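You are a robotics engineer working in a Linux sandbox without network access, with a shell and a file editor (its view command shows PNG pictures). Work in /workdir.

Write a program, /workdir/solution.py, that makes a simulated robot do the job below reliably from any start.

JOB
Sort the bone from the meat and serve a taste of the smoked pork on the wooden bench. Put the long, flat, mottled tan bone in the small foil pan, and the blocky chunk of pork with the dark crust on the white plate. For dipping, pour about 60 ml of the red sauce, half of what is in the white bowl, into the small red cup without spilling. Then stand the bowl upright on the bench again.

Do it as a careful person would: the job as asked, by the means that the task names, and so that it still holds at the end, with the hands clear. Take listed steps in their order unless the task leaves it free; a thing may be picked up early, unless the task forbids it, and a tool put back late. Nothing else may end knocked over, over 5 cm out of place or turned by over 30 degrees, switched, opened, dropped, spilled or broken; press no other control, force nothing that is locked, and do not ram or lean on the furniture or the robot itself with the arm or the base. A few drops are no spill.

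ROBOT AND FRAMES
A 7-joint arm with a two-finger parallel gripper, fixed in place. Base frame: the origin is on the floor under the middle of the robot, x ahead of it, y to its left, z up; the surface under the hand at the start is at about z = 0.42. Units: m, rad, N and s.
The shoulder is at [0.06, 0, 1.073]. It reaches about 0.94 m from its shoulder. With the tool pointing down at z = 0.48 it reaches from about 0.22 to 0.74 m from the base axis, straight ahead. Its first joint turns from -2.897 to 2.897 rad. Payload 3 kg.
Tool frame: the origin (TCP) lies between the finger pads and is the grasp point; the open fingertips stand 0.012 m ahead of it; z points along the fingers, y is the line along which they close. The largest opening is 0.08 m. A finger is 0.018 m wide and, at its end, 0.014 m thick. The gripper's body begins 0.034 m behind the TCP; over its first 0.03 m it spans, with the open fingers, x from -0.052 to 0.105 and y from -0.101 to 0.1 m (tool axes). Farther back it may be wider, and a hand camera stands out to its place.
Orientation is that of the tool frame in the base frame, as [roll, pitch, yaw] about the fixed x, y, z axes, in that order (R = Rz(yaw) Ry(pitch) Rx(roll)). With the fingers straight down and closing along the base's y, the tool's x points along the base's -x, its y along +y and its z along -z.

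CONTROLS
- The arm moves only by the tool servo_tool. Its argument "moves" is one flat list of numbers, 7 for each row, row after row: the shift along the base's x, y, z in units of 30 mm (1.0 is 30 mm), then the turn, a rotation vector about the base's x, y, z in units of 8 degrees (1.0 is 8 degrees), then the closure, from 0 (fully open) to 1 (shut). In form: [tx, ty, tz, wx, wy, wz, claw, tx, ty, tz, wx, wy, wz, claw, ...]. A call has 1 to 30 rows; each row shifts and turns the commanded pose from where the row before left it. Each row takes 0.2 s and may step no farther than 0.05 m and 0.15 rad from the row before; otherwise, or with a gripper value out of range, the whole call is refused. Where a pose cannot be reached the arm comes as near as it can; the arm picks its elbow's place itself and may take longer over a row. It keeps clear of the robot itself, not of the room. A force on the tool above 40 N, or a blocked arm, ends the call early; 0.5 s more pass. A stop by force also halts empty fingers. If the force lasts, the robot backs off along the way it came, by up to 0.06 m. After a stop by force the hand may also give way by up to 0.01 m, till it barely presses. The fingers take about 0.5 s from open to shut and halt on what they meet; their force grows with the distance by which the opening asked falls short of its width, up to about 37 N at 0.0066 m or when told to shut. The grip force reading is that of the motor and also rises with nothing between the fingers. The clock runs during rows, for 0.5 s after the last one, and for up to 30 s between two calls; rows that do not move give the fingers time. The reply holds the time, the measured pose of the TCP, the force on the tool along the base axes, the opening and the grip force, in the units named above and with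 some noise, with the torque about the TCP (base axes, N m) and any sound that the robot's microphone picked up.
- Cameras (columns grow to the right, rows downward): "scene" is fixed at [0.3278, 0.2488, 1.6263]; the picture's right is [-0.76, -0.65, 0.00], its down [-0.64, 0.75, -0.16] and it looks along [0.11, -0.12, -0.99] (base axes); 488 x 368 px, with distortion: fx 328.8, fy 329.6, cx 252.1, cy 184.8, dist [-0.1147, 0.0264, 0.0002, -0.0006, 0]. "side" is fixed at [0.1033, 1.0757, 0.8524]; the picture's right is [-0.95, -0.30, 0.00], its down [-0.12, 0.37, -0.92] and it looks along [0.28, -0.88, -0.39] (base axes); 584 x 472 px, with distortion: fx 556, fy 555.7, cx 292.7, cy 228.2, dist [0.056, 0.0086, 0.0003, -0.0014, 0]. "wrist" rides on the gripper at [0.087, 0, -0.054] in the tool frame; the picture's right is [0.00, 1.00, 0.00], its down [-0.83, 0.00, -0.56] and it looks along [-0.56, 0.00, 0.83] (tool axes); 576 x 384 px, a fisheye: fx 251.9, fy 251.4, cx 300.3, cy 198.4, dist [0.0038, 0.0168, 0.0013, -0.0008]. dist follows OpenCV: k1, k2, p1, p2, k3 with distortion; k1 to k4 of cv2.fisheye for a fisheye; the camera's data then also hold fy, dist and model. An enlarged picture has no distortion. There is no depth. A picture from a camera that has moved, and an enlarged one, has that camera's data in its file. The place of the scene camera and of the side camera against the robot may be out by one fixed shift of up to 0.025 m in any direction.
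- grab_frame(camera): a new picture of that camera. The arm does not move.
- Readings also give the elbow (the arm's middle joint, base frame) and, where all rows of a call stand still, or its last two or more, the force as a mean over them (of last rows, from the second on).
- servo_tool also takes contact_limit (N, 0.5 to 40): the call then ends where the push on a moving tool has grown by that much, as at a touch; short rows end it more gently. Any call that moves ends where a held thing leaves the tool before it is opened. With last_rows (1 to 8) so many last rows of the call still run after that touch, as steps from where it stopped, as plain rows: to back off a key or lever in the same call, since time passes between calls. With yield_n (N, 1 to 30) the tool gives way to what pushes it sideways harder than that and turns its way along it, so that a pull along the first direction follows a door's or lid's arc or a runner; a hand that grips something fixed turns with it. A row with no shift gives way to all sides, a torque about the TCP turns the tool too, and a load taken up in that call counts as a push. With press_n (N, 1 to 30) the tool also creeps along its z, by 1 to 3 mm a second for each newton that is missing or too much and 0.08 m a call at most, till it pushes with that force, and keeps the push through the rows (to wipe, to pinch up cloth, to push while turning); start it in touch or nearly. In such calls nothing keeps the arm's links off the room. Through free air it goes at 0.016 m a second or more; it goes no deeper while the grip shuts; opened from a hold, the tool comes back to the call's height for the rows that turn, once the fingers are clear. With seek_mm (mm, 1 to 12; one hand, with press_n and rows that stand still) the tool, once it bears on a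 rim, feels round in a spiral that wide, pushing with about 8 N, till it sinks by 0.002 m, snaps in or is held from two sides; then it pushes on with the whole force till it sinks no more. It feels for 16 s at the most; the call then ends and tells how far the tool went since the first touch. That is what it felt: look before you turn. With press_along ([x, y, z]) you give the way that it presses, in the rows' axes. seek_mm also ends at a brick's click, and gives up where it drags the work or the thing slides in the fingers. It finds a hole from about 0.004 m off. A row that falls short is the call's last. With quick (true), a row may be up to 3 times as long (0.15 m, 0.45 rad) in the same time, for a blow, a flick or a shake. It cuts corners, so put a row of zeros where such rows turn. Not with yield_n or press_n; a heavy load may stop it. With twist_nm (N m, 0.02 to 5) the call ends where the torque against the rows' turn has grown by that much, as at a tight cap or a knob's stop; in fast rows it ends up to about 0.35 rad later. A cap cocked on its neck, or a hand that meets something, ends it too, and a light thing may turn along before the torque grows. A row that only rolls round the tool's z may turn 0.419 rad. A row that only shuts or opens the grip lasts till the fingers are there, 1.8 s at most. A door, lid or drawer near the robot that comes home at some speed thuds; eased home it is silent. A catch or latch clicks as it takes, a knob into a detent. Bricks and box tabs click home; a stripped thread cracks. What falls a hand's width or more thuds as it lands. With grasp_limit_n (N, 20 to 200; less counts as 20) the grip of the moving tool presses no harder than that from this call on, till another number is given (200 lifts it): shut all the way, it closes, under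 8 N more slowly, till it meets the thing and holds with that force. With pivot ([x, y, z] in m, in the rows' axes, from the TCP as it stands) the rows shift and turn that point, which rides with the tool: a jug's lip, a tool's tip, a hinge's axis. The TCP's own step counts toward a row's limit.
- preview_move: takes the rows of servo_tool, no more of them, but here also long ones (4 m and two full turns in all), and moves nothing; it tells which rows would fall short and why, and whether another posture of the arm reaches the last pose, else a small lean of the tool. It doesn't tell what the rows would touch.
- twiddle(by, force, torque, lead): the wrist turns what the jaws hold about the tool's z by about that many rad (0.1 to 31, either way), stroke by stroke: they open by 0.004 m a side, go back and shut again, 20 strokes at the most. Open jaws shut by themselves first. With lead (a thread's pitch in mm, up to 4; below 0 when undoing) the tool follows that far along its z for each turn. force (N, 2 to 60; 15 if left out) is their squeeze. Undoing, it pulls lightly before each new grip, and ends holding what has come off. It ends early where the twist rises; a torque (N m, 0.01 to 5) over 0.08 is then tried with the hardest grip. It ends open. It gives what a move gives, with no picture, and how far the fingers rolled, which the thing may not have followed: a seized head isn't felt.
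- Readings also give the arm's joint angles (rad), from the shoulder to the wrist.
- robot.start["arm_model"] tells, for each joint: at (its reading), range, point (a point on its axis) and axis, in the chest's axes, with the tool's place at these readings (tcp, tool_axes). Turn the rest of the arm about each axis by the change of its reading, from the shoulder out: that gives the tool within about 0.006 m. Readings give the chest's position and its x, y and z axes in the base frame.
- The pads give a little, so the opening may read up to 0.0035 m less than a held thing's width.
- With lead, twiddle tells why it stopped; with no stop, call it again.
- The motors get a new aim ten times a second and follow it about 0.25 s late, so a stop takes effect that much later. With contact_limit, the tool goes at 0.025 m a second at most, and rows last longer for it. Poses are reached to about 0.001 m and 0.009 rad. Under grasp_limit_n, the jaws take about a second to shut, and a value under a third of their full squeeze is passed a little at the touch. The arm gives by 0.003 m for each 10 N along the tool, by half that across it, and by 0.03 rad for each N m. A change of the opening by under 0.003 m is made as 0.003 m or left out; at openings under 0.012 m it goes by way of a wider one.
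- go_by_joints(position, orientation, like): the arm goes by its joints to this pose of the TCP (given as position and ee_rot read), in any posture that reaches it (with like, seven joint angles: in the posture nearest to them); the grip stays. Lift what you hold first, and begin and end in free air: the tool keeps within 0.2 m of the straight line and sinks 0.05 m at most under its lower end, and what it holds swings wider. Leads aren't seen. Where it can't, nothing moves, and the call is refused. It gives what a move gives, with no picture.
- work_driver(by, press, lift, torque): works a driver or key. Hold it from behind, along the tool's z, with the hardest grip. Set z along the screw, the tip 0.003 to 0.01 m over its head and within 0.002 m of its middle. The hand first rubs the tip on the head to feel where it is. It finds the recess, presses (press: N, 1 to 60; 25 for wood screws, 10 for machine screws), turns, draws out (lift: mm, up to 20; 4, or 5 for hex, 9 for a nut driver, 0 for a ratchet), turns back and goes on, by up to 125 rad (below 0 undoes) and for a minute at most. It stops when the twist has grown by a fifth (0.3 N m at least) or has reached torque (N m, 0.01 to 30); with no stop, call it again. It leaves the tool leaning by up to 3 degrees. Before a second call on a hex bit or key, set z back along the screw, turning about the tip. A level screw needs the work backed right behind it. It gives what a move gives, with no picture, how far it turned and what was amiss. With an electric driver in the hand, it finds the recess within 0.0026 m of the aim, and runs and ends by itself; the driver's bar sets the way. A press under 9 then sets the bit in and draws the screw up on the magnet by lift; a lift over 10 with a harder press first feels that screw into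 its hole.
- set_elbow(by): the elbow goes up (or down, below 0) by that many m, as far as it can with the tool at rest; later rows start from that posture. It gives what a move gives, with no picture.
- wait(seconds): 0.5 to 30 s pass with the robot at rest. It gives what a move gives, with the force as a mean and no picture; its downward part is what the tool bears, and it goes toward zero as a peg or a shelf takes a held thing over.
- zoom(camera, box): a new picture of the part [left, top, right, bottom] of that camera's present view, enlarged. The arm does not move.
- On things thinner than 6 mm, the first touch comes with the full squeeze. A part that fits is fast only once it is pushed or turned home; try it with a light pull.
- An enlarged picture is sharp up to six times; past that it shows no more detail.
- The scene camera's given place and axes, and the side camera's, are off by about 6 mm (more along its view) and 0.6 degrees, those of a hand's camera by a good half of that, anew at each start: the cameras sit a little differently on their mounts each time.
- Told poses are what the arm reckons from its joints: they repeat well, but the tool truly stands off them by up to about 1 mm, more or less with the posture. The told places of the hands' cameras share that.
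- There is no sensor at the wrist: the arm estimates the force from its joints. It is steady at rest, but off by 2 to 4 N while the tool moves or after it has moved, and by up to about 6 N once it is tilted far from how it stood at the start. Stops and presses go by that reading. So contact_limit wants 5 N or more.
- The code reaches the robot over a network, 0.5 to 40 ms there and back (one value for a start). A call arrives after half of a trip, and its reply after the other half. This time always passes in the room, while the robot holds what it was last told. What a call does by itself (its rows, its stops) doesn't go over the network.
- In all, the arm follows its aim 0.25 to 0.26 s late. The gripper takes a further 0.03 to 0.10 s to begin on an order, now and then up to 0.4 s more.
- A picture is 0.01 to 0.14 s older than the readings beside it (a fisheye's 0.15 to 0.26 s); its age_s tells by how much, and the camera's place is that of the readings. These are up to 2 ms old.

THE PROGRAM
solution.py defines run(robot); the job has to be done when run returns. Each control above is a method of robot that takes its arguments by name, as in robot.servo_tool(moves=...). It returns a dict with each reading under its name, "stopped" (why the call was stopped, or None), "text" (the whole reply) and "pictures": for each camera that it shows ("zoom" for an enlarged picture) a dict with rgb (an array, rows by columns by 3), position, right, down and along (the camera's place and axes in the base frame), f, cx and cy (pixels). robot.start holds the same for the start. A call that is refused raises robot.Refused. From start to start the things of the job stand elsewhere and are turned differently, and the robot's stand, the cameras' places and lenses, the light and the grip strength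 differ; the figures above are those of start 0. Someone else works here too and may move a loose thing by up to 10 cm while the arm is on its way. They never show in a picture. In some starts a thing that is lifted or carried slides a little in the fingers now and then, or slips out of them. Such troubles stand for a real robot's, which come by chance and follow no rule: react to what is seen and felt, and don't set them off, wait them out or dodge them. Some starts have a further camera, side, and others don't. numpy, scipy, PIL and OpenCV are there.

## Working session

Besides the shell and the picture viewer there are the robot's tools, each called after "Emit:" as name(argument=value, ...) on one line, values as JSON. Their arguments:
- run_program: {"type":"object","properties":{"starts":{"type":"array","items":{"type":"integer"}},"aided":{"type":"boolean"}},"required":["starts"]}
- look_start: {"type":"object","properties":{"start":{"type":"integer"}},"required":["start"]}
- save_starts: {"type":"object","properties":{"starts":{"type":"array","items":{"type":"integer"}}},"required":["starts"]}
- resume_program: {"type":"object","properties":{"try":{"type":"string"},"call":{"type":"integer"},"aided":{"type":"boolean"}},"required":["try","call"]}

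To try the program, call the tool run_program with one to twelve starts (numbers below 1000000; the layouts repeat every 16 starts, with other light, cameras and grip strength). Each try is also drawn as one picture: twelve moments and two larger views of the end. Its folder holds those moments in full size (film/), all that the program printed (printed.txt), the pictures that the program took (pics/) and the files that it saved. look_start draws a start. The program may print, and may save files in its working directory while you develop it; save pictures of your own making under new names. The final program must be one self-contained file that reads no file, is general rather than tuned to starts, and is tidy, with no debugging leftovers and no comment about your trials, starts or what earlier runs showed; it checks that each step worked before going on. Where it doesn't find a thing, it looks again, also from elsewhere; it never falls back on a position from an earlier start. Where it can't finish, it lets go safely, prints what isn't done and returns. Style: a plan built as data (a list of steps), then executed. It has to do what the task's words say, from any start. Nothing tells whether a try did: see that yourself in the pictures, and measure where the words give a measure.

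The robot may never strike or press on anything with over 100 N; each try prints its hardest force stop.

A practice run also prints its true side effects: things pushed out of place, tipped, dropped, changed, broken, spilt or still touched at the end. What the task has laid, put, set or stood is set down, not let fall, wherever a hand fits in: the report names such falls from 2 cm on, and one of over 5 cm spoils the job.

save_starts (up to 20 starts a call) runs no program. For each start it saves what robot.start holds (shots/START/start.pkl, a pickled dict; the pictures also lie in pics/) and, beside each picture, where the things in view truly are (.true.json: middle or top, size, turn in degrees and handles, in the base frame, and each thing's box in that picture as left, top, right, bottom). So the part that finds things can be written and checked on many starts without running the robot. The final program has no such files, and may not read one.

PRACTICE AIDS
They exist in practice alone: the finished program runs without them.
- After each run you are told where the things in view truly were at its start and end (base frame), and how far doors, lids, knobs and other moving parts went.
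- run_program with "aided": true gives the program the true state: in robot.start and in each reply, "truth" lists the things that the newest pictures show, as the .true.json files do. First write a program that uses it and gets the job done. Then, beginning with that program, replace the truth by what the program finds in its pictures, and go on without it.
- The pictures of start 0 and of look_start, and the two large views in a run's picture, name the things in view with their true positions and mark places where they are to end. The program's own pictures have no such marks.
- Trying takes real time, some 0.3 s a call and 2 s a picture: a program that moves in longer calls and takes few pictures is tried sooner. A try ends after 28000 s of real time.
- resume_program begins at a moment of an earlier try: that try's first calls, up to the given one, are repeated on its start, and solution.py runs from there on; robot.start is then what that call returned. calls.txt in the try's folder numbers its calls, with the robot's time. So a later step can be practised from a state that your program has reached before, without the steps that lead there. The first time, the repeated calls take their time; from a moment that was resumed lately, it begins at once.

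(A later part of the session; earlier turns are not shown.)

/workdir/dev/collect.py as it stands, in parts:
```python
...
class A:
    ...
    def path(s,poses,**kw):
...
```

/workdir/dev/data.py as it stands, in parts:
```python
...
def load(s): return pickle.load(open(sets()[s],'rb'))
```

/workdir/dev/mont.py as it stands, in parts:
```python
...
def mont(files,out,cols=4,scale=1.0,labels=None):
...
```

```bash
cd /workdir && cat src/b_vision.py && cat dev/ev1.py dev/data.py dev/base.py
```

```text
# ---------------------------------------------------------------- pictures

def log_colour(rgb):
    """Red over green, green over blue and brightness, as logarithms."""
    logs = np.log(rgb.astype(np.float32) + 6)
    return np.stack([logs[..., 0] - logs[..., 1], logs[..., 1] - logs[..., 2], logs.mean(-1)], -1)


def bench_colour(pictures):
    """The colour of the sunlit wood that fills most of the pictures."""
    pixels = np.concatenate([cv2.blur(p["rgb"], (3, 3))[:len(p["rgb"]) * 2 // 3:2, ::2].reshape(-1, 3) for p in pictures])
    colours = log_colour(pixels[pixels.sum(1) > 90])
    light = np.percentile(colours[:, 2], 70)
    return np.append(np.median(colours[np.abs(colours[:, 2] - light) < 0.2, :2], 0), light).astype(np.float32)


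class Camera:
    """Projects points. The mount is a correction (shift, turn) of the told place, in the camera's axes."""

    def __init__(self, picture, mount=np.zeros(6)):
        self.data = picture
        axes = np.stack([picture["right"], picture["down"], picture["along"]], 1)
        self.position = picture["position"] + axes @ mount[:3]
        self.axes = axes @ Rotation.from_rotvec(mount[3:]).as_matrix()

    def project(self, points):
        """Columns, rows, and whether each point falls in the picture."""
        x, y, z = np.moveaxis((points - self.position) @ self.axes, -1, 0)
        off_axis = np.arctan2(np.hypot(x, y), z)
        model, k = self.data.get("model"), self.data.get("dist")
        if model == "fisheye":
            t = off_axis ** 2
            scale = off_axis * (1 + t * (k[0] + t * (k[1] + t * (k[2] + t * k[3])))) / (np.hypot(x, y) + 1e-9)
            a, b, ahead = x * scale, y * scale, off_axis < 1.1
        else:
            a, b, ahead = x / np.maximum(z, 1e-3), y / np.maximum(z, 1e-3), off_axis < (0.85 if model else 1.12)
            if model:
                r = a * a + b * b
                gain = 1 + r * (k[0] + r * (k[1] + r * k[4]))
                a, b = (a * gain + 2 * k[2] * a * b + k[3] * (r + 2 * a * a),
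                        b * gain + 2 * k[3] * a * b + k[2] * (r + 2 * b * b))
        column = self.data["cx"] + self.data["f"] * a
        row = self.data["cy"] + self.data.get("fy", self.data["f"]) * b
        rows, columns = self.data["rgb"].shape[:2]
        return column, row, ahead & (column > 1) & (row > 1) & (column < columns - 2) & (row < rows - 2)


class View(Camera):
    """A picture whose colours are measured against the bench's, without the parts that the hand hides."""

    def __init__(self, picture, white, mount=np.zeros(6), tool=None, boxes=()):
        super().__init__(picture, mount)
        self.white, self.tool, self.boxes = white, tool, boxes

    def clear(self, points, boxes):
        """Whether the lines of sight to the points miss the boxes of the tool frame."""
        free = np.ones(points.shape[:-1], bool)
        if self.tool is not None:
            eye = self.tool.R.inv().apply(self.position - self.tool.p)
            inverse = 1 / ((points - self.position) @ self.tool.R.as_matrix() + 1e-12)
            for low, high in boxes:
                one, other = (low - 0.002 - eye) * inverse, (high + 0.002 - eye) * inverse
                enter, leave = np.minimum(one, other).max(-1), np.maximum(one, other).min(-1)
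                free &= (enter > leave) | (enter > 1) | (leave < 0)
        return free

    def sample(self, points, blur=0.7):
        """Colours at a two-dimensional array of points, and whether each is seen."""
        column, row, inside = self.project(points)
        smooth = cv2.GaussianBlur(self.data["rgb"].astype(np.float32), (0, 0), blur)
        colour = log_colour(cv2.remap(smooth, column.astype(np.float32), row.astype(np.float32), cv2.INTER_LINEAR))
        colour -= self.white
        colour[..., :2] -= 0.04 * np.clip(colour[..., 2:], -1, 0)  # shade is bluer than sunlight
        return colour, inside & self.clear(points, self.boxes)

    def pixels(self, length, point):
        return self.data["f"] * length / np.linalg.norm(point - self.position)


def evidence(colour, kind):
    """How well each colour fits a kind of surface, from 0 to 1."""
    a, b, light = np.moveaxis(colour, -1, 0)
    if kind == "red":
        return ramp(a - 1.3 * b, 0.14, 0.28) * ramp(a, 0.05, 0.12)
    if kind == "tan":
        return ramp(a + b, 0.05, 0.15) * ramp(a - b, 0.11, 0.06)
    if kind == "meat":
        return ramp(a + b, 0.14, 0.28) * ramp(b, 0.02, 0.07) * ramp(a - b, -0.03, 0.03) * ramp(a, 0.6, 0.45)
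    if kind == "pork":
        return np.maximum(ramp(a + b, 0.08, 0.2) * ramp(b, 0.0, 0.05) * ramp(a, 0.6, 0.45), ramp(light, -0.8, -1.15))
    return ramp(a + b, -0.08, -0.2) * ramp(light, -0.9, -0.5)  # foil, which mirrors the sky


class Layer:
    """A view laid flat on a level plane."""

    def __init__(self, view, xs, ys, z):
        self.step = xs[1] - xs[0]
        points = np.stack(np.broadcast_arrays(xs[:, None], ys[None, :], z), -1)
        blur = np.clip(0.5 * view.pixels(self.step, points[len(xs) // 2, len(ys) // 2]), 0.7, 4.0)
        self.colour, seen = view.sample(points, blur)
        self.seen = cv2.erode(seen.astype(np.uint8), np.ones((3, 3), np.uint8)).astype(np.float32)
        dx, dy = np.gradient(self.colour * np.float32([1.5, 1.5, 1.0]), axis=(0, 1))
        strength = (dx * dx + dy * dy).sum(-1) + 0.04 ** 2
        self.edges = (dx * dx - dy * dy).sum(-1) / strength, 2 * (dx * dy).sum(-1) / strength

    def total(self, image, kernel):
        return cv2.filter2D((image * self.seen).astype(np.float32), -1, kernel.astype(np.float32),
                            borderType=cv2.BORDER_CONSTANT)

    def band(self, d, low, high):
        return ramp(d, low - self.step / 2, low + self.step / 2) * ramp(d, high + self.step / 2, high - self.step / 2)

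    def cover(self, kernel):
        return self.total(1.0, kernel) / kernel.sum()

    def mean(self, image, d, low, high):
        """The image's mean between two distances from an outline, for each place of the outline."""
        kernel = self.band(d, low, high)
        return self.total(image, kernel) / (kernel.sum() * np.maximum(self.cover(kernel), 0.3))

    def edge(self, d, inset):
        """How well the picture's edges follow an outline, and the part of the outline that is seen."""
        kernel = np.exp(-0.5 * ((d + inset) / max(0.6 * self.step, 0.0011)) ** 2)
        nx, ny = np.gradient(d, self.step)
        agree = self.total(self.edges[0], kernel * (nx * nx - ny * ny)) + self.total(self.edges[1], kernel * 2 * nx * ny)
        cover = self.cover(kernel)
        return np.maximum(agree, 0) / (kernel.sum() * np.maximum(cover, 0.4)), cover


def match(name, view, xs, ys, yaws, base):
    """The thing's fit at each yaw and place, from 0 to 1, and how much of it the view would show there."""
    top = Layer(view, xs, ys, base + HEIGHT[name] - {"pork": 0.003, "bone": 0.005}.get(name, 0.0))
    size = {"pan": 0.14, "plate": 0.115, "bowl": 0.08, "bone": 0.09}.get(name, 0.058)
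    grid = np.arange(-int(size / top.step), int(size / top.step) + 1) * top.step
    light = top.colour[..., 2]
    kind = evidence(top.colour, {"bone": "tan", "pan": "foil", "pork": "pork"}.get(name, "red"))
    if name == "pork":
        foot = Layer(view, xs, ys, base + 0.002)
        kind, meat = np.minimum(kind, evidence(foot.colour, "pork")), evidence(foot.colour, "meat")
        top.seen = top.seen * foot.seen
    fits, covers = [], []
    for yaw in yaws:
        d = outline(name, grid[:, None], grid[None, :], yaw)
        edge, cover = top.edge(d, {"bowl": 0.001, "cup": 0.002}.get(name, 0.0))
        if name == "bowl":
            fit = edge * ramp(top.mean(kind, d, -1, -0.012), 0.04, 0.2)
        elif name == "cup":
            fit = edge * ramp(top.mean(kind, d, -0.005, 0.006) - top.mean(kind, d, -0.012, -0.007), 0.0, 0.12)
        elif name == "plate":
            fit = edge * ramp(top.mean(light, d, -0.014, -0.003) - top.mean(light, d, 0.003, 0.014), 0.08, 0.3)
        elif name == "pan":
            fit = edge * ramp(top.mean(kind, d, -0.01, 0.0) - top.mean(kind, d, 0.003, 0.012), 0.05, 0.4)
        elif name == "bone":
            fit = (top.mean(kind, d, -1, 0.0) - top.mean(kind, d, 0.002, 0.016)) * (0.8 + 0.2 * edge)
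        else:
            fit = (top.mean(kind, d, -1, 0.0) - 0.7 * top.mean(kind, d, 0.002, 0.014)) * (0.6 + 0.4 * edge)
            fit = fit * ramp(top.mean(meat, d, -1, 0.004), 0.02, 0.12)
        fits.append(fit)
        covers.append(cover)
    return np.array(fits), np.array(covers)


def search(name, views, centre, reach, step, yaws, base):
    """The best place of a thing within the reach (along x and y) of the centre."""
    rim = {"pan": 0.14, "plate": 0.115}.get(name, 0.09)
    pad = int(rim / step)
    xs, ys = (centre[k] + step * np.arange(-int(reach[k] / step) - pad, int(reach[k] / step) + pad + 1) for k in (0, 1))
    total, weights = 0.0, 0.0
    for view in views:
        fit, cover = match(name, view, xs, ys, yaws, base)
        aside = np.hypot(xs[:, None] - view.position[0], ys[None, :] - view.position[1]) / (view.position[2] - base)
        weight = ramp(cover, 0.15, 0.4) * (0.3 + 0.7 * cover) * ramp(aside, 3.0, 1.2)
        total, weights = total + weight * fit, weights + weight
    score = (total / np.maximum(weights, 0.55))[:, pad:-pad, pad:-pad]
    k, i, j = np.unravel_index(np.argmax(score), score.shape)
    return Thing(name, np.array([xs[pad + i], ys[pad + j]]), float(yaws[k]), base, float(score[k, i, j]))


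def locate(name, views, centre, reach, base=BENCH):
    """A coarse search and then a fine one."""
    period, count = {"bone": (2 * np.pi, 36), "pan": (np.pi, 30), "pork": (np.pi / 2, 9)}.get(name, (0.0, 1))
    rough = search(name, views, centre, reach, 0.003 if name == "cup" else 0.004, np.arange(count) * period / count, base)
    yaws = rough.yaw + np.linspace(-1, 1, 11 if period else 1) * period / count
    if name == "bone":
        yaws = np.concatenate([yaws, yaws + np.pi])
    step = 0.001 if len(views) == 1 else 0.002
    return search(name, views, rough.xy, (0.008, 0.008), step, yaws, base)


import sys,time;sys.path.insert(0,'dev')
import data,numpy as np
exec(open('src/a_geometry.py').read()+open('src/b_vision.py').read())
N={'bone':'shoulder bone','pan':'small foil water pan','pork':'piece of pork','bowl':'sauce bowl','cup':'ramekin','plate':'side plate'}
def err(th,t):
    per={'bone':360,'pan':180,'pork':90}.get(th.name); e=(th.xy-t['centre'][:2])*1e3
    return f"{th.name}:{np.hypot(*e):4.0f}"+(f"/{wrap(np.degrees(th.yaw)-t['yaw'],per):+3.0f}" if per else '')+f" ({th.score:.2f})"
if __name__=='__main__':
  for s in map(int,sys.argv[2:]) if sys.argv[2:] else range(16,32):
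    D=data.load(s); white=bench_colour([d[1] for d in D[1:4]])
    V=lambda d: View(d[1],white,tool=Pose(np.array(d[3]['p']),Rotation.from_euler('xyz',d[3]['e'])),boxes=hand_boxes(.08))
    t0=time.time()
    if sys.argv[1]=='s':
        vs=[V(d) for d in D[1:4]]
        print(s,*[err(locate(n,vs,(.45,0),(.4,.7)),D[3][2][N[n]]) for n in N],f'{time.time()-t0:.1f}s')
    else:
        o=[]
        for d in D[4:]:
            n=[k for k in N if N[k] in d[0]][0]; t=d[2][N[n]]
            o.append(err(locate(n,[V(d)],np.array(t['centre'])+[.02,-.03,0],(.13,.13)),t))
        print(s,*o,f'{time.time()-t0:.1f}s')
import pickle,glob,re
def sets():
    out={}
    for f in sorted(glob.glob('/workdir/runs/*/data.pkl')):
        out[int(re.search(r'start(\d+)',f).group(1))]=f
    return out
def load(s): return pickle.load(open(sets()[s],'rb'))
import numpy as np, pickle, time
from scipy.spatial.transform import Rotation as Rot
def pose(r): return np.array(r['position']), Rot.from_euler('xyz', r['ee_rot'])
def down(yaw): return Rot.from_euler('xyz',[np.pi,0,np.pi+yaw])
def project(p,X):
    X=np.asarray(X,float); d=X-p['position']
    x,y,z=d@p['right'],d@p['down'],d@p['along']
    m=p.get('model')
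    if m=='fisheye':
        r=np.hypot(x,y)+1e-12; t=np.arctan2(r,z); k=p['dist']; t2=t*t
        s=t*(1+t2*(k[0]+t2*(k[1]+t2*(k[2]+t2*k[3]))))/r
        a,b=x*s,y*s
    else:
        a,b=x/z,y/z
        if m=='radial':
            k1,k2,p1,p2,k3=p['dist']; r2=a*a+b*b; g=1+r2*(k1+r2*(k2+r2*k3))
            a,b=a*g+2*p1*a*b+p2*(r2+2*a*a),b*g+p1*(r2+2*b*b)+2*p2*a*b
    return np.stack([p['cx']+p['f']*a,p['cy']+p.get('fy',p['f'])*b],-1)
class A:
    def __init__(s,robot): s.r=robot; s.last=robot.start; s.claw=0
    def show(s,tag):
        l=s.last; print(tag,'t',l['t'],l['position'],l['ee_rot'],'F',l['force'],l['wrist_torque'],'gap',l['finger_gap'],l['finger_force'],'q',l['joint angles'],l['stopped'],[ (k,l[k]) for k in l if k not in ('t','position','ee_rot','force','wrist_torque','finger_gap','finger_force','joint angles','stopped','text','truth','pictures','elbow','chest position','chest axes',"joints allow a turn about the tool's z of")])
    def path(s,poses,**kw):
        while poses:
            p0,R0=pose(s.last); rows=[]
            for p,R in poses[:30]:
                rows+=list((p-p0)/.03)+list((R*R0.inv()).as_rotvec()/np.radians(8))+[s.claw]; p0,R0=p,R
            poses=poses[30:]
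            s.last=s.r.servo_tool(moves=[float(x) for x in rows],**kw)
            if s.last['stopped']: break
        s.show('path')
    def go(s,p,R,step=0.04,turn=0.12,**kw):
        p0,R0=pose(s.last); d=np.array(p)-p0; w=(R*R0.inv()).as_rotvec()
        n=int(max(1,np.ceil(np.linalg.norm(d)/step),np.ceil(np.linalg.norm(w)/turn)))
        print('   aim',np.round(p,4))
        s.path([(p0+d*k/n,Rot.from_rotvec(w*k/n)*R0) for k in range(1,n+1)],**kw)
    def grip(s,c,n=3,**kw):
        s.claw=c; s.last=s.r.servo_tool(moves=[0,0,0,0,0,0,c]*n,**kw); s.show('grip')
    def zoom(s,cam,X,rad):
        if cam=='wrist':
            pic=dict(s.r.start['pictures']['wrist']); p,R=pose(s.last)
            pic['position']=p+R.apply([.087,0,-.054]); pic['right']=R.apply([0,1,0]); pic['down']=R.apply([-.8278,0,-.5611]); pic['along']=R.apply([-.5611,0,.8278])
        else: pic=s.r.start['pictures'][cam]
        uv=project(pic,np.array(X)); h=pic['f']*rad/np.linalg.norm(np.array(X)-pic['position'])
        H,W=pic['rgb'].shape[:2]
        return s.r.zoom(camera=cam,box=[int(max(0,uv[0]-h)),int(max(0,uv[1]-h)),int(min(W,uv[0]+h)),int(min(H,uv[1]+h))])
```

```bash
cd /workdir && cat dev/collect.py dev/mont.py dev/cam.py; ls runs; ls runs/004_start0/pics; cat runs/004_start0/printed.txt | cut -c1-260
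```

```text
import numpy as np, pickle, time
from scipy.spatial.transform import Rotation as Rot
def pose(r): return np.array(r['position']), Rot.from_euler('xyz', r['ee_rot'])
def down(yaw): return Rot.from_euler('xyz',[np.pi,0,np.pi+yaw])
def project(p,X):
    X=np.asarray(X,float); d=X-p['position']
    x,y,z=d@p['right'],d@p['down'],d@p['along']
    m=p.get('model')
    if m=='fisheye':
        r=np.hypot(x,y)+1e-12; t=np.arctan2(r,z); k=p['dist']; t2=t*t
        s=t*(1+t2*(k[0]+t2*(k[1]+t2*(k[2]+t2*k[3]))))/r
        a,b=x*s,y*s
    else:
        a,b=x/z,y/z
        if m=='radial':
            k1,k2,p1,p2,k3=p['dist']; r2=a*a+b*b; g=1+r2*(k1+r2*(k2+r2*k3))
            a,b=a*g+2*p1*a*b+p2*(r2+2*a*a),b*g+p1*(r2+2*b*b)+2*p2*a*b
    return np.stack([p['cx']+p['f']*a,p['cy']+p.get('fy',p['f'])*b],-1)
class A:
    def __init__(s,robot): s.r=robot; s.last=robot.start; s.claw=0
    def show(s,tag):
        l=s.last; print(tag,'t',l['t'],l['position'],l['ee_rot'],'F',l['force'],l['wrist_torque'],'gap',l['finger_gap'],l['finger_force'],'q',l['joint angles'],l['stopped'],[ (k,l[k]) for k in l if k not in ('t','position','ee_rot','force','wrist_torque','finger_gap','finger_force','joint angles','stopped','text','truth','pictures','elbow','chest position','chest axes',"joints allow a turn about the tool's z of")])
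    def path(s,poses,**kw):
        while poses:
            p0,R0=pose(s.last); rows=[]
            for p,R in poses[:30]:
                rows+=list((p-p0)/.03)+list((R*R0.inv()).as_rotvec()/np.radians(8))+[s.claw]; p0,R0=p,R
            poses=poses[30:]
            s.last=s.r.servo_tool(moves=[float(x) for x in rows],**kw)
            if s.last['stopped']: break
        s.show('path')
    def go(s,p,R,step=0.04,turn=0.12,**kw):
        p0,R0=pose(s.last); d=np.array(p)-p0; w=(R*R0.inv()).as_rotvec()
        n=int(max(1,np.ceil(np.linalg.norm(d)/step),np.ceil(np.linalg.norm(w)/turn)))
        print('   aim',np.round(p,4))
        s.path([(p0+d*k/n,Rot.from_rotvec(w*k/n)*R0) for k in range(1,n+1)],**kw)
    def grip(s,c,n=3,**kw):
        s.claw=c; s.last=s.r.servo_tool(moves=[0,0,0,0,0,0,c]*n,**kw); s.show('grip')
    def zoom(s,cam,X,rad):
        if cam=='wrist':
            pic=dict(s.r.start['pictures']['wrist']); p,R=pose(s.last)
            pic['position']=p+R.apply([.087,0,-.054]); pic['right']=R.apply([0,1,0]); pic['down']=R.apply([-.8278,0,-.5611]); pic['along']=R.apply([-.5611,0,.8278])
        else: pic=s.r.start['pictures'][cam]
        uv=project(pic,np.array(X)); h=pic['f']*rad/np.linalg.norm(np.array(X)-pic['position'])
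        H,W=pic['rgb'].shape[:2]
        return s.r.zoom(camera=cam,box=[int(max(0,uv[0]-h)),int(max(0,uv[1]-h)),int(min(W,uv[0]+h)),int(min(H,uv[1]+h))])
def zoomat(a,c,rad):
    pic=dict(a.r.start['pictures']['wrist']); p,R=pose(a.last)
    pic['position']=p+R.apply([.087,0,-.054]); pic['right']=R.apply([0,1,0]); pic['down']=R.apply([-.8278,0,-.5611]); pic['along']=R.apply([-.5611,0,.8278])
    t=np.linspace(0,6.28,24); uv=project(pic,np.array(c)+rad*np.stack([np.cos(t),np.sin(t),0*t],-1))
    lo=np.maximum(uv.min(0),[120,10]); hi=np.minimum(uv.max(0),[480,330])
    return a.r.zoom(camera='wrist',box=[int(lo[0]),int(lo[1]),int(hi[0]),int(hi[1])])
def print(*a,**k): pass
def run(robot):
    a=A(robot); out=[]
    T={t['name']:t for t in robot.start['truth']}
    def keep(tag,r):
        for t in r['truth']: T[t['name']]=t
        pic=list(r['pictures'].values())[0]
        out.append((tag,pic,dict(T),dict(p=a.last['position'],e=a.last['ee_rot'])))
    out.append(('scene',robot.start['pictures']['scene'],dict(T),None))
    for az in np.radians([-35,0,35]):
        a.go([.06+.38*np.cos(az),.38*np.sin(az),.72],down(az),step=.048)
        keep('survey',robot.grab_frame(camera='wrist'))
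    for n,rad in [('shoulder bone',.16),('small foil water pan',.2),('piece of pork',.14),('sauce bowl',.11),('ramekin',.07),('side plate',.18)]:
        c=np.array(T[n]['centre']); d=c[:2]-[.06,0]; az=np.arctan2(d[1],d[0]); r=np.clip(np.hypot(*d),.32,.66)
        a.go([.06+r*np.cos(az),r*np.sin(az),.6],down(az),step=.048)
        keep(n,zoomat(a,c,rad))
        if n in('shoulder bone','piece of pork'):
            c=np.array(T[n]['centre'])
            per=np.pi if 'bone' in n else np.pi/2
            yaw=az+(np.radians(T[n]['yaw'])-az+per/2)%per-per/2
            a.go([c[0],c[1],.53],down(yaw),step=.03,turn=.145)
            keep(n+' low',zoomat(a,c,.1))
            a.go([c[0],c[1],.6],down(az),step=.048,turn=.145)
    pickle.dump(out,open('data.pkl','wb'))
import sys,cv2,numpy as np
def mont(files,out,cols=4,scale=1.0,labels=None):
    ims=[cv2.imread(f) if isinstance(f,str) else f for f in files]
    h=max(i.shape[0] for i in ims);w=max(i.shape[1] for i in ims)
    rows=(len(ims)+cols-1)//cols
    M=np.zeros((rows*h,cols*w,3),np.uint8)
    for k,i in enumerate(ims):
        r,c=divmod(k,cols);M[r*h:r*h+i.shape[0],c*w:c*w+i.shape[1]]=i
        lab=labels[k] if labels else str(k)
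        cv2.putText(M,lab,(c*w+4,r*h+18),0,0.55,(0,255,255),2)
    if scale!=1: M=cv2.resize(M,None,fx=scale,fy=scale,interpolation=cv2.INTER_AREA if scale<1 else cv2.INTER_CUBIC)
    cv2.imwrite(out,M)
if __name__=='__main__':
    import os
    fs=sys.argv[4:]
    mont(fs,sys.argv[1],int(sys.argv[2]),float(sys.argv[3]),[os.path.basename(f)[:-4] for f in fs])
import numpy as np, cv2, json
def load(path):
    p=json.load(open(path[:-4]+'.json')); p['rgb']=cv2.imread(path)[:,:,::-1].copy()
    for k in('position','right','down','along','dist'):
        if k in p: p[k]=np.array(p[k],float)
    return p
def project(p,X):
    X=np.asarray(X,float); d=X-p['position']
    x,y,z=d@p['right'],d@p['down'],d@p['along']
    m=p.get('model')
    if m=='fisheye':
        r=np.hypot(x,y)+1e-12; t=np.arctan2(r,z); k=p['dist']; t2=t*t
        s=t*(1+t2*(k[0]+t2*(k[1]+t2*(k[2]+t2*k[3]))))/r
        a,b=x*s,y*s
    else:
        a,b=x/z,y/z
        if m=='radial':
            k1,k2,p1,p2,k3=p['dist']; r2=a*a+b*b; g=1+r2*(k1+r2*(k2+r2*k3))
            a,b=a*g+2*p1*a*b+p2*(r2+2*a*a),b*g+p1*(r2+2*b*b)+2*p2*a*b
    return np.stack([p['cx']+p['f']*a,p['cy']+p.get('fy',p['f'])*b],-1)
def ortho(p,c,z,half,res):
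    g=np.arange(-half,half,res)
    X,Y=np.meshgrid(c[0]-g,c[1]-g,indexing='ij')
    uv=project(p,np.stack([X,Y,np.full_like(X,z)],-1)).astype(np.float32)
    return cv2.remap(p['rgb'],uv[...,0],uv[...,1],cv2.INTER_CUBIC)
def circ(c,r,z,n=180):
    a=np.linspace(0,2*np.pi,n); return np.stack([c[0]+r*np.cos(a),c[1]+r*np.sin(a),np.full(n,z)],-1)
002_start0
003_start0
004_start0
005_start16
005_start17
005_start18
005_start19
005_start20
005_start21
005_start22
005_start23
006_start24
006_start25
006_start26
006_start27
006_start28
006_start29
006_start30
006_start31
000_scene.json
000_scene.png
000_side.json
000_side.png
000_wrist.json
000_wrist.png
030_wrist.json
030_wrist.png
032_wrist.json
032_wrist.png
035_wrist.json
035_wrist.png
040_zoom.json
040_zoom.png
041_zoom.json
041_zoom.png
044_zoom.json
044_zoom.png
045_zoom.json
045_zoom.png
049_zoom.json
049_zoom.png
050_zoom.json
050_zoom.png
053_zoom.json
053_zoom.png
054_zoom.json
054_zoom.png
058_zoom.json
058_zoom.png
059_zoom.json
059_zoom.png
062_zoom.json
062_zoom.png
063_zoom.json
063_zoom.png
067_zoom.json
067_zoom.png
068_zoom.json
068_zoom.png
071_zoom.json
071_zoom.png
072_zoom.json
072_zoom.png
076_zoom.json
076_zoom.png
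077_zoom.json
077_zoom.png
078_wrist.json
078_wrist.png
088_zoom.json
088_zoom.png
   aim [0.398 0.021 0.62 ]
path t 1.9 [0.3981, 0.021, 0.62] [-3.14, 0.0, 3.138] F [-1.5, -2.8, -0.7] [0.23, -0.14, 0.02] gap 0.0799 0.1 q [0.016, 0.859, 0.08, 2.599, 0.201, -0.319, -0.119] None []
-180 1 every row is in reach
-180 -1 would fall short: row 10 (row 10: joint 2, 5 at its end (1 is at the shoulder); short by 0.009 m and 0.07 rad; another posture of the arm reaches the last pose)
-150 1 every row is in reach
-150 -1 every row is in reach
-120 1 every row is in reach
-120 -1 every row is in reach
-90 1 every row is in reach
-90 -1 every row is in reach
-60 1 would fall short: row 4, 5, 6, 7, 8, 9, 10 (row 4: the arm would meet the robot's body; short by 0.136 m and 0.0 rad; another posture of the arm reaches the last pose)
-60 -1 would fall short: row 2, 3, 4, 5, 6, 7 (row 2: joint 6, 7 at its end (1 is at the shoulder); short by 0.07 m and 0.017 rad; another posture of the arm reaches the last pose)
-30 1 would fall short: row 1, 2, 3, 4, 5, 6, 7, 8 (row 1: joint 6 at its end (1 is at the shoulder); short by 0.023 m and 0.314 rad; another posture of the arm reaches the last pose)
-30 -1 would fall short: row 1, 2, 3, 4, 5, 6, 7, 8 (row 1: joint 6 at its end (1 is at the shoulder); short by 0.042 m and 1.204 rad; another posture of the arm reaches the last pose)
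0 1 would fall short: row 1, 2, 3, 4, 5, 6, 7, 8, 9 (row 1: joint 6 at its end (1 is at the shoulder); short by 0.036 m and 0.838 rad; another posture of the arm reaches the last pose)
0 -1 would fall short: row 1, 2, 3, 4, 5, 6, 7, 8, 9 (row 1: joint 6 at its end (1 is at the shoulder); short by 0.038 m and 0.855 rad; another posture of the arm reaches the last pose)
30 1 would fall short: row 1, 2, 3, 4, 5, 6 (row 1: joint 6 at its end (1 is at the shoulder); short by 0.042 m and 1.204 rad; another posture of the arm reaches the last pose)
30 -1 would fall short: row 1, 2, 3, 4, 5, 6 (row 1: joint 6 at its end (1 is at the shoulder); short by 0.029 m and 0.401 rad; another posture of the arm reaches the last pose)
60 1 would fall short: row 1 (row 1: joint 6 at its end (1 is at the shoulder); short by 0.041 m and 1.274 rad; another posture of the arm reaches the last pose)
60 -1 every row is in reach
90 1 every row is in reach
90 -1 every row is in reach
120 1 would fall short: row 10 (row 10: joint 2, 5 at its end (1 is at the shoulder); short by 0.018 m and 0.14 rad; another posture of the arm reaches the last pose)
120 -1 every row is in reach
150 1 would fall short: row 9, 10 (row 9: joint 5 at its end (1 is at the shoulder); short by 0.004 m and 0.035 rad; no clear posture reaches the last pose from here; it does with the tool turned by [0.122,
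150 -1 would fall short: row 9, 10 (row 9: joint 5 at its end (1 is at the shoulder); short by 0.004 m and 0.035 rad; no clear posture reaches the last pose from here; it does with the tool turned by [-0.122
   aim [0.428  0.1027 0.514 ]
path t 3.4 [0.4287, 0.102, 0.5148] [-2.901, -0.004, -3.14] F [-0.6, -0.9, 0.5] [-0.05, 0.17, 0.07] gap 0.0356 0.0 q [0.675, 1.213, -0.145, 2.175, 0.522, -0.117, 0.096] None []
   aim [0.428  0.0906 0.4655]
path t 5.9 [0.4273, 0.0913, 0.4651] [-2.895, 0.004, -3.136] F [-0.2, -1.0, 3.1] [0.02, 0.17, 0.06] gap 0.0356 0.0 q [0.646, 1.368, -0.136, 2.042, 0.508, -0.147, 0.108] None []
grip t 7.6 [0.4281, 0.0898, 0.4664] [-2.878, 0.002, -3.135] F [-1.1, -2.2, 3.3] [-0.77, -0.02, 0.39] gap 0.0041 37.3 q [0.674, 1.368, -0.154, 2.042, 0.517, -0.131, 0.117] None [('mean force', [-0.68, -2.34, 3.43])]
[{'name': 'sauce bowl', 'centre': [0.427, 0.024, 0.451], 'size': [0.15, 0.146, 0.061], 'yaw': -77.0, 'tilt': 0, 'foot_top_z': [0.419, 0.482]}]
   aim [0.428  0.0906 0.5555]
path t 10.5 [0.4277, 0.0929, 0.5541] [-2.913, 0.0, 3.138] F [0.0, -2.4, -5.0] [0.42, 0.15, -0.21] gap 0.0038 36.9 q [0.644, 1.091, -0.145, 2.293, 0.506, -0.131, 0.073] None []
[{'name': 'sauce bowl', 'centre': [0.426, 0.028, 0.534], 'size': [0.15, 0.146, 0.061], 'yaw': -77.0, 'tilt': 5, 'foot_top_z': [0.496, 0.571]}]
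   aim [ 0.336  -0.0324  0.5305]
path t 13.3 [0.3359, -0.0328, 0.5307] [-2.899, 0.0, 3.141] F [-0.6, 0.8, -4.4] [-0.04, 0.01, 0.03] gap 0.0038 37.1 q [0.276, 1.241, -0.087, 2.475, 0.304, -0.534, -0.014] None []
path t 16.2 [0.3363, -0.0364, 0.559] [3.007, 0.003, -3.14] F [-0.5, -0.9, -5.2] [0.18, -0.2, -0.14] gap 0.0038 37.1 q [-0.323, 1.115, 0.023, 2.56, -0.225, -0.506, -0.119] None []
path t 17.1 [0.3363, -0.0387, 0.5621] [2.967, 0.0, -3.14] F [-0.5, -1.1, -5.9] [0.16, -0.02, 0.0] gap 0.0038 36.9 q [-0.396, 1.105, 0.038, 2.56, -0.283, -0.473, -0.131] None []
tilt 24 t 19.6 [0.3363, -0.0388, 0.5621] [2.967, 0.0, -3.14] F [-0.5, -0.9, -5.8] [0.16, 0.0, 0.02] gap 0.0038 37.5 q [-0.396, 1.105, 0.038, 2.56, -0.283, -0.473, -0.131] None [('mean force', [-0.47, -0.93, -5.94])]
[{'name': 'sauce bowl', 'centre': [0.335, -0.091, 0.518], 'size': [0.15, 0.146, 0.061], 'yaw': -75.0, 'tilt': 28, 'foot_top_z': [0.449, 0.586]}]
path t 20.5 [0.3358, -0.0399, 0.5645] [2.929, 0.0, 3.134] F [-1.6, -1.5, -6.0] [0.31, -0.18, 0.03] gap 0.0038 36.6 q [-0.468, 1.098, 0.059, 2.56, -0.332, -0.447, -0.136] None []
tilt 26 t 23.0 [0.3356, -0.04, 0.5644] [2.929, -0.001, 3.134] F [-1.5, -1.7, -6.1] [0.3, -0.19, 0.05] gap 0.0038 36.4 q [-0.468, 1.098, 0.058, 2.56, -0.332, -0.447, -0.136] None [('mean force', [-1.63, -1.62, -6.07])]
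[{'name': 'sauce bowl', 'centre': [0.334, -0.09, 0.518], 'size': [0.15, 0.146, 0.061], 'yaw': -76.0, 'tilt': 30, 'foot_top_z': [0.447, 0.589]}]
path t 24.0 [0.3363, -0.0418, 0.5677] [2.897, -0.005, -3.139] F [-1.9, -0.7, -6.7] [0.25, -0.2, -0.29] gap 0.0038 37.0 q [-0.527, 1.086, 0.075, 2.56, -0.379, -0.408, -0.148] None []
tilt 28 t 26.5 [0.3361, -0.0417, 0.5676] [2.897, -0.005, -3.139] F [-1.9, -0.5, -6.8] [0.22, -0.19, -0.3] gap 0.0038 36.6 q [-0.527, 1.086, 0.073, 2.56, -0.379, -0.408, -0.148] None [('mean force', [-1.86, -0.62, -6.76])]
[{'name': 'sauce bowl', 'centre': [0.334, -0.09, 0.52], 'size': [0.15, 0.146, 0.061], 'yaw': -75.0, 'tilt': 32, 'foot_top_z': [0.447, 0.593]}]
path t 27.6 [0.3357, -0.044, 0.5701] [2.864, 0.003, -3.138] F [-1.2, -0.1, -5.8] [0.1, -0.13, -0.02] gap 0.0038 36.0 q [-0.593, 1.086, 0.091, 2.559, -0.426, -0.389, -0.162] None []
tilt 30 t 30.1 [0.3357, -0.0439, 0.57] [2.864, 0.003, -3.138] F [-1.1, -0.1, -5.8] [0.13, -0.14, 0.0] gap 0.0038 37.3 q [-0.593, 1.086, 0.091, 2.559, -0.426, -0.389, -0.162] None [('mean force', [-1.1, -0.13, -5.82])]
[{'name': 'sauce bowl', 'centre': [0.334, -0.091, 0.521], 'size': [0.15, 0.146, 0.061], 'yaw': -74.0, 'tilt': 33, 'foot_top_z': [0.445, 0.596]}]
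path t 31.1 [0.3362, -0.0469, 0.5719] [2.827, 0.004, 3.138] F [-1.6, -0.1, -6.7] [0.18, -0.23, -0.1] gap 0.0038 37.5 q [-0.674, 1.084, 0.117, 2.552, -0.475, -0.347, -0.173] None []
tilt 32 t 33.6 [0.3361, -0.0467, 0.5719] [2.827, 0.004, 3.14] F [-1.7, -0.2, -6.0] [0.15, -0.32, -0.16] gap 0.0038 37.2 q [-0.674, 1.084, 0.117, 2.552, -0.475, -0.347, -0.173] None [('mean force', [-1.74, -0.06, -6.01])]
[{'name': 'sauce bowl', 'centre': [0.334, -0.092, 0.521], 'size': [0.15, 0.146, 0.061], 'yaw': -74.0, 'tilt': 36, 'foot_top_z': [0.443, 0.598]}]
path t 34.5 [0.3359, -0.0482, 0.5743] [2.786, -0.002, 3.14] F [-1.6, -2.0, -7.4] [0.34, -0.3, -0.01] gap 0.0038 37.0 q [-0.759, 1.082, 0.148, 2.545, -0.52, -0.291, -0.185] None []
tilt 34 t 37.0 [0.3358, -0.0479, 0.5744] [2.794, -0.002, 3.14] F [-0.6, -1.1, -7.8] [0.4, -0.23, -0.1] gap 0.0038 36.5 q [-0.744, 1.079, 0.143, 2.548, -0.513, -0.3, -0.182] None [('mean force', [-0.73, -1.3, -7.87])]
[{'name': 'sauce bowl', 'centre': [0.334, -0.091, 0.522], 'size': [0.15, 0.146, 0.061], 'yaw': -74.0, 'tilt': 38, 'foot_top_z': [0.443, 0.601]}]
path t 37.9 [0.3361, -0.0502, 0.5767] [2.756, 0.002, -3.141] F [-0.7, -0.7, -6.4] [0.27, -0.06, -0.12] gap 0.0038 37.0 q [-0.827, 1.082, 0.175, 2.541, -0.555, -0.251, -0.199] None []
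tilt 36 t 40.5 [0.336, -0.0504, 0.5766] [2.757, 0.0, 3.14] F [-0.2, -1.0, -6.6] [0.29, -0.04, -0.16] gap 0.0038 37.1 q [-0.827, 1.08, 0.175, 2.541, -0.555, -0.253, -0.199] None [('mean force', [-0.29, -0.94, -6.55])]
[{'name': 'sauce bowl', 'centre': [0.334, -0.092, 0.523], 'size': [0.15, 0.146, 0.061], 'yaw': -73.0, 'tilt': 40, 'foot_top_z': [0.442, 0.603]}]
path t 41.4 [0.3367, -0.0531, 0.5808] [2.722, 0.0, 3.142] F [-0.3, -1.0, -6.6] [0.37, -0.03, -0.02] gap 0.0038 37.4 q [-0.908, 1.079, 0.209, 2.538, -0.588, -0.197, -0.216] None []
tilt 38 t 43.9 [0.3366, -0.0532, 0.5808] [2.725, 0.0, -3.142] F [-0.1, -1.1, -6.2] [0.32, 0.02, 0.04] gap 0.0038 37.1 q [-0.908, 1.079, 0.209, 2.538, -0.588, -0.197, -0.216] None [('mean force', [-0.18, -1.14, -6.19])]
[{'name': 'sauce bowl', 'centre': [0.335, -0.093, 0.525], 'size': [0.15, 0.146, 0.061], 'yaw': -73.0, 'tilt': 41, 'foot_top_z': [0.443, 0.607]}]
path t 44.8 [0.3357, -0.0565, 0.5815] [2.684, -0.003, -3.14] F [-1.6, -1.2, -6.0] [0.29, -0.29, -0.17] gap 0.0038 36.8 q [-1.0, 1.089, 0.246, 2.525, -0.62, -0.133, -0.243] None []
tilt 40 t 47.3 [0.3358, -0.0561, 0.5817] [2.684, -0.003, -3.14] F [-1.6, -0.7, -5.4] [0.2, -0.16, -0.2] gap 0.0038 36.7 q [-0.997, 1.089, 0.246, 2.525, -0.618, -0.134, -0.243] None [('mean force', [-1.54, -0.67, -5.58])]
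[{'name': 'sauce bowl', 'centre': [0.334, -0.094, 0.525], 'size': [0.15, 0.146, 0.061], 'yaw': -72.0, 'tilt': 44, 'foot_top_z': [0.441, 0.609]}]
path t 51.9 [0.3364, -0.0326, 0.5307] [-2.899, -0.002, -3.14] F [-2.4, -0.6, -1.6] [0.11, -0.17, 0.01] gap 0.0038 37.2 q [0.281, 1.239, -0.093, 2.475, 0.297, -0.529, -0.007] None []
   aim [0.428  0.0906 0.5455]
path t 54.6 [0.4273, 0.0909, 0.5449] [-2.897, 0.002, -3.14] F [-1.9, -2.0, -3.5] [0.2, -0.1, 0.17] gap 0.0038 37.2 q [0.661, 1.124, -0.157, 2.271, 0.501, -0.131, 0.091] None []
   aim [0.428  0.0906 0.4805]
path t 56.5 [0.4274, 0.0907, 0.4802] [-2.899, 0.002, -3.14] F [0.0, -2.2, -3.9] [0.26, 0.12, -0.04] gap 0.0038 36.7 q [0.639, 1.321, -0.136, 2.093, 0.489, -0.152, 0.115] None []
   aim [0.428  0.0906 0.4555]
path t 58.0 [0.4278, 0.0907, 0.4722] [-2.897, 0.002, -3.142] F [0.9, -1.8, -2.9] [0.3, 0.12, -0.02] gap 0.0038 37.5 q [0.641, 1.346, -0.136, 2.066, 0.489, -0.148, 0.12] stopped in row 5: the force on the tool changed by as much as was asked; the commanded pose
grip t 59.3 [0.4281, 0.0906, 0.4722] [-2.897, 0.002, -3.14] F [-0.3, -2.9, 0.3] [0.05, 0.16, -0.04] gap 0.0358 0.1 q [0.639, 1.346, -0.136, 2.066, 0.487, -0.147, 0.12] None [('mean force', [0.15, -2.58, -0.25])]
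   aim [0.428  0.1148 0.5625]
path t 60.8 [0.4282, 0.1138, 0.5626] [-2.896, 0.0, 3.135] F [-2.4, -1.5, -1.9] [-0.07, 0.03, -0.04] gap 0.0358 0.1 q [0.745, 1.07, -0.183, 2.29, 0.518, -0.07, 0.134] None []
   aim [ 0.306 -0.188  0.6  ]
path t 63.1 [0.3054, -0.1863, 0.6012] [-3.142, 0.0, -3.138] F [2.1, -2.6, -0.4] [0.09, 0.13, 0.04] gap 0.0358 0.1 q [-0.527, 0.955, -0.157, 2.613, -0.307, -0.438, -0.342] None []
```

```bash
cd /workdir && python3 dev/mont.py view/a.png 4 0.6 runs/004_start0/pics/0{35_wrist,40_zoom,41_zoom,58_zoom,59_zoom,67_zoom,68_zoom,76_zoom,77_zoom,78_wrist,88_zoom}.png start0/pics/000_side.png; sed -n 1,200p runs/004_start0/calls.txt | cut -c1-150 | tail -60
```

```text
20 2.0 s preview_move
21 2.0 s preview_move
22 2.0 s preview_move
23 2.0 s preview_move
24 2.1 s preview_move
25 2.1 s preview_move
26 3.4 s servo_tool
27 5.9 s servo_tool
28 7.6 s servo_tool
29 7.6 s grab_frame
30 10.5 s servo_tool
31 10.6 s grab_frame
32 13.3 s servo_tool
33 13.3 s grab_frame
34 16.2 s servo_tool
35 17.1 s servo_tool
36 19.6 s wait
37 19.6 s zoom
38 19.6 s zoom
39 20.5 s servo_tool
40 23.0 s wait
41 23.0 s zoom
42 23.1 s zoom
43 24.0 s servo_tool
44 26.5 s wait
45 26.5 s zoom
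46 26.5 s zoom
47 27.6 s servo_tool
48 30.1 s wait
49 30.1 s zoom
50 30.1 s zoom
51 31.1 s servo_tool
52 33.6 s wait
53 33.6 s zoom
54 33.6 s zoom
55 34.5 s servo_tool
56 37.0 s wait
57 37.0 s zoom
58 37.0 s zoom
59 37.9 s servo_tool
60 40.5 s wait
61 40.5 s zoom
62 40.5 s zoom
63 41.4 s servo_tool
64 43.9 s wait
65 43.9 s zoom
66 43.9 s zoom
67 44.8 s servo_tool
68 47.3 s wait
69 47.4 s zoom
70 47.4 s zoom
71 47.4 s grab_frame
72 51.9 s servo_tool
73 54.6 s servo_tool
74 56.5 s servo_tool
75 58.0 s servo_tool
76 59.3 s servo_tool
77 60.8 s servo_tool
78 63.1 s servo_tool
79 63.1 s zoom
```

View /workdir/view/a.png

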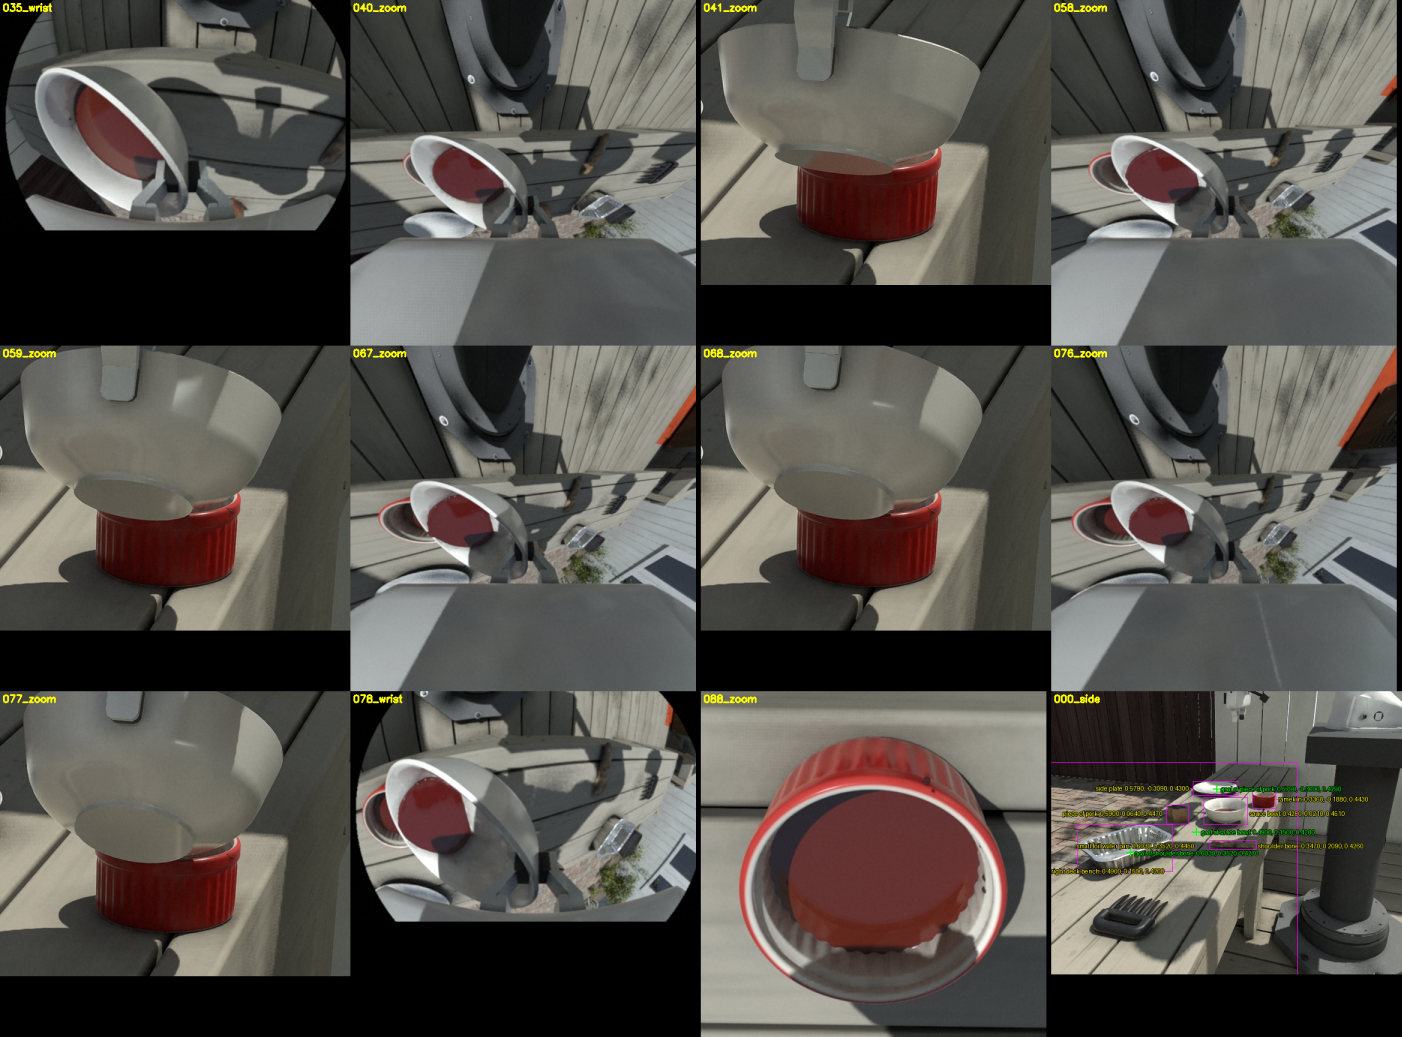

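```bash
cd /workdir && cat > /tmp/m.py <<'E'
import sys;sys.path.insert(0,'dev')
import data,numpy as np,cv2
from mont import mont
ims=[];L=[]
for s in range(16,32):
    D=data.load(s)
    d=[d for d in D if d[0]=='sauce bowl'][0]
    ims.append(cv2.resize(d[1]['rgb'][:,:,::-1],(400,400)));L.append(str(s))
mont(ims,'view/a.png',4,0.85,L)
E
python3 /tmp/m.py
```

```text
(no output)
```

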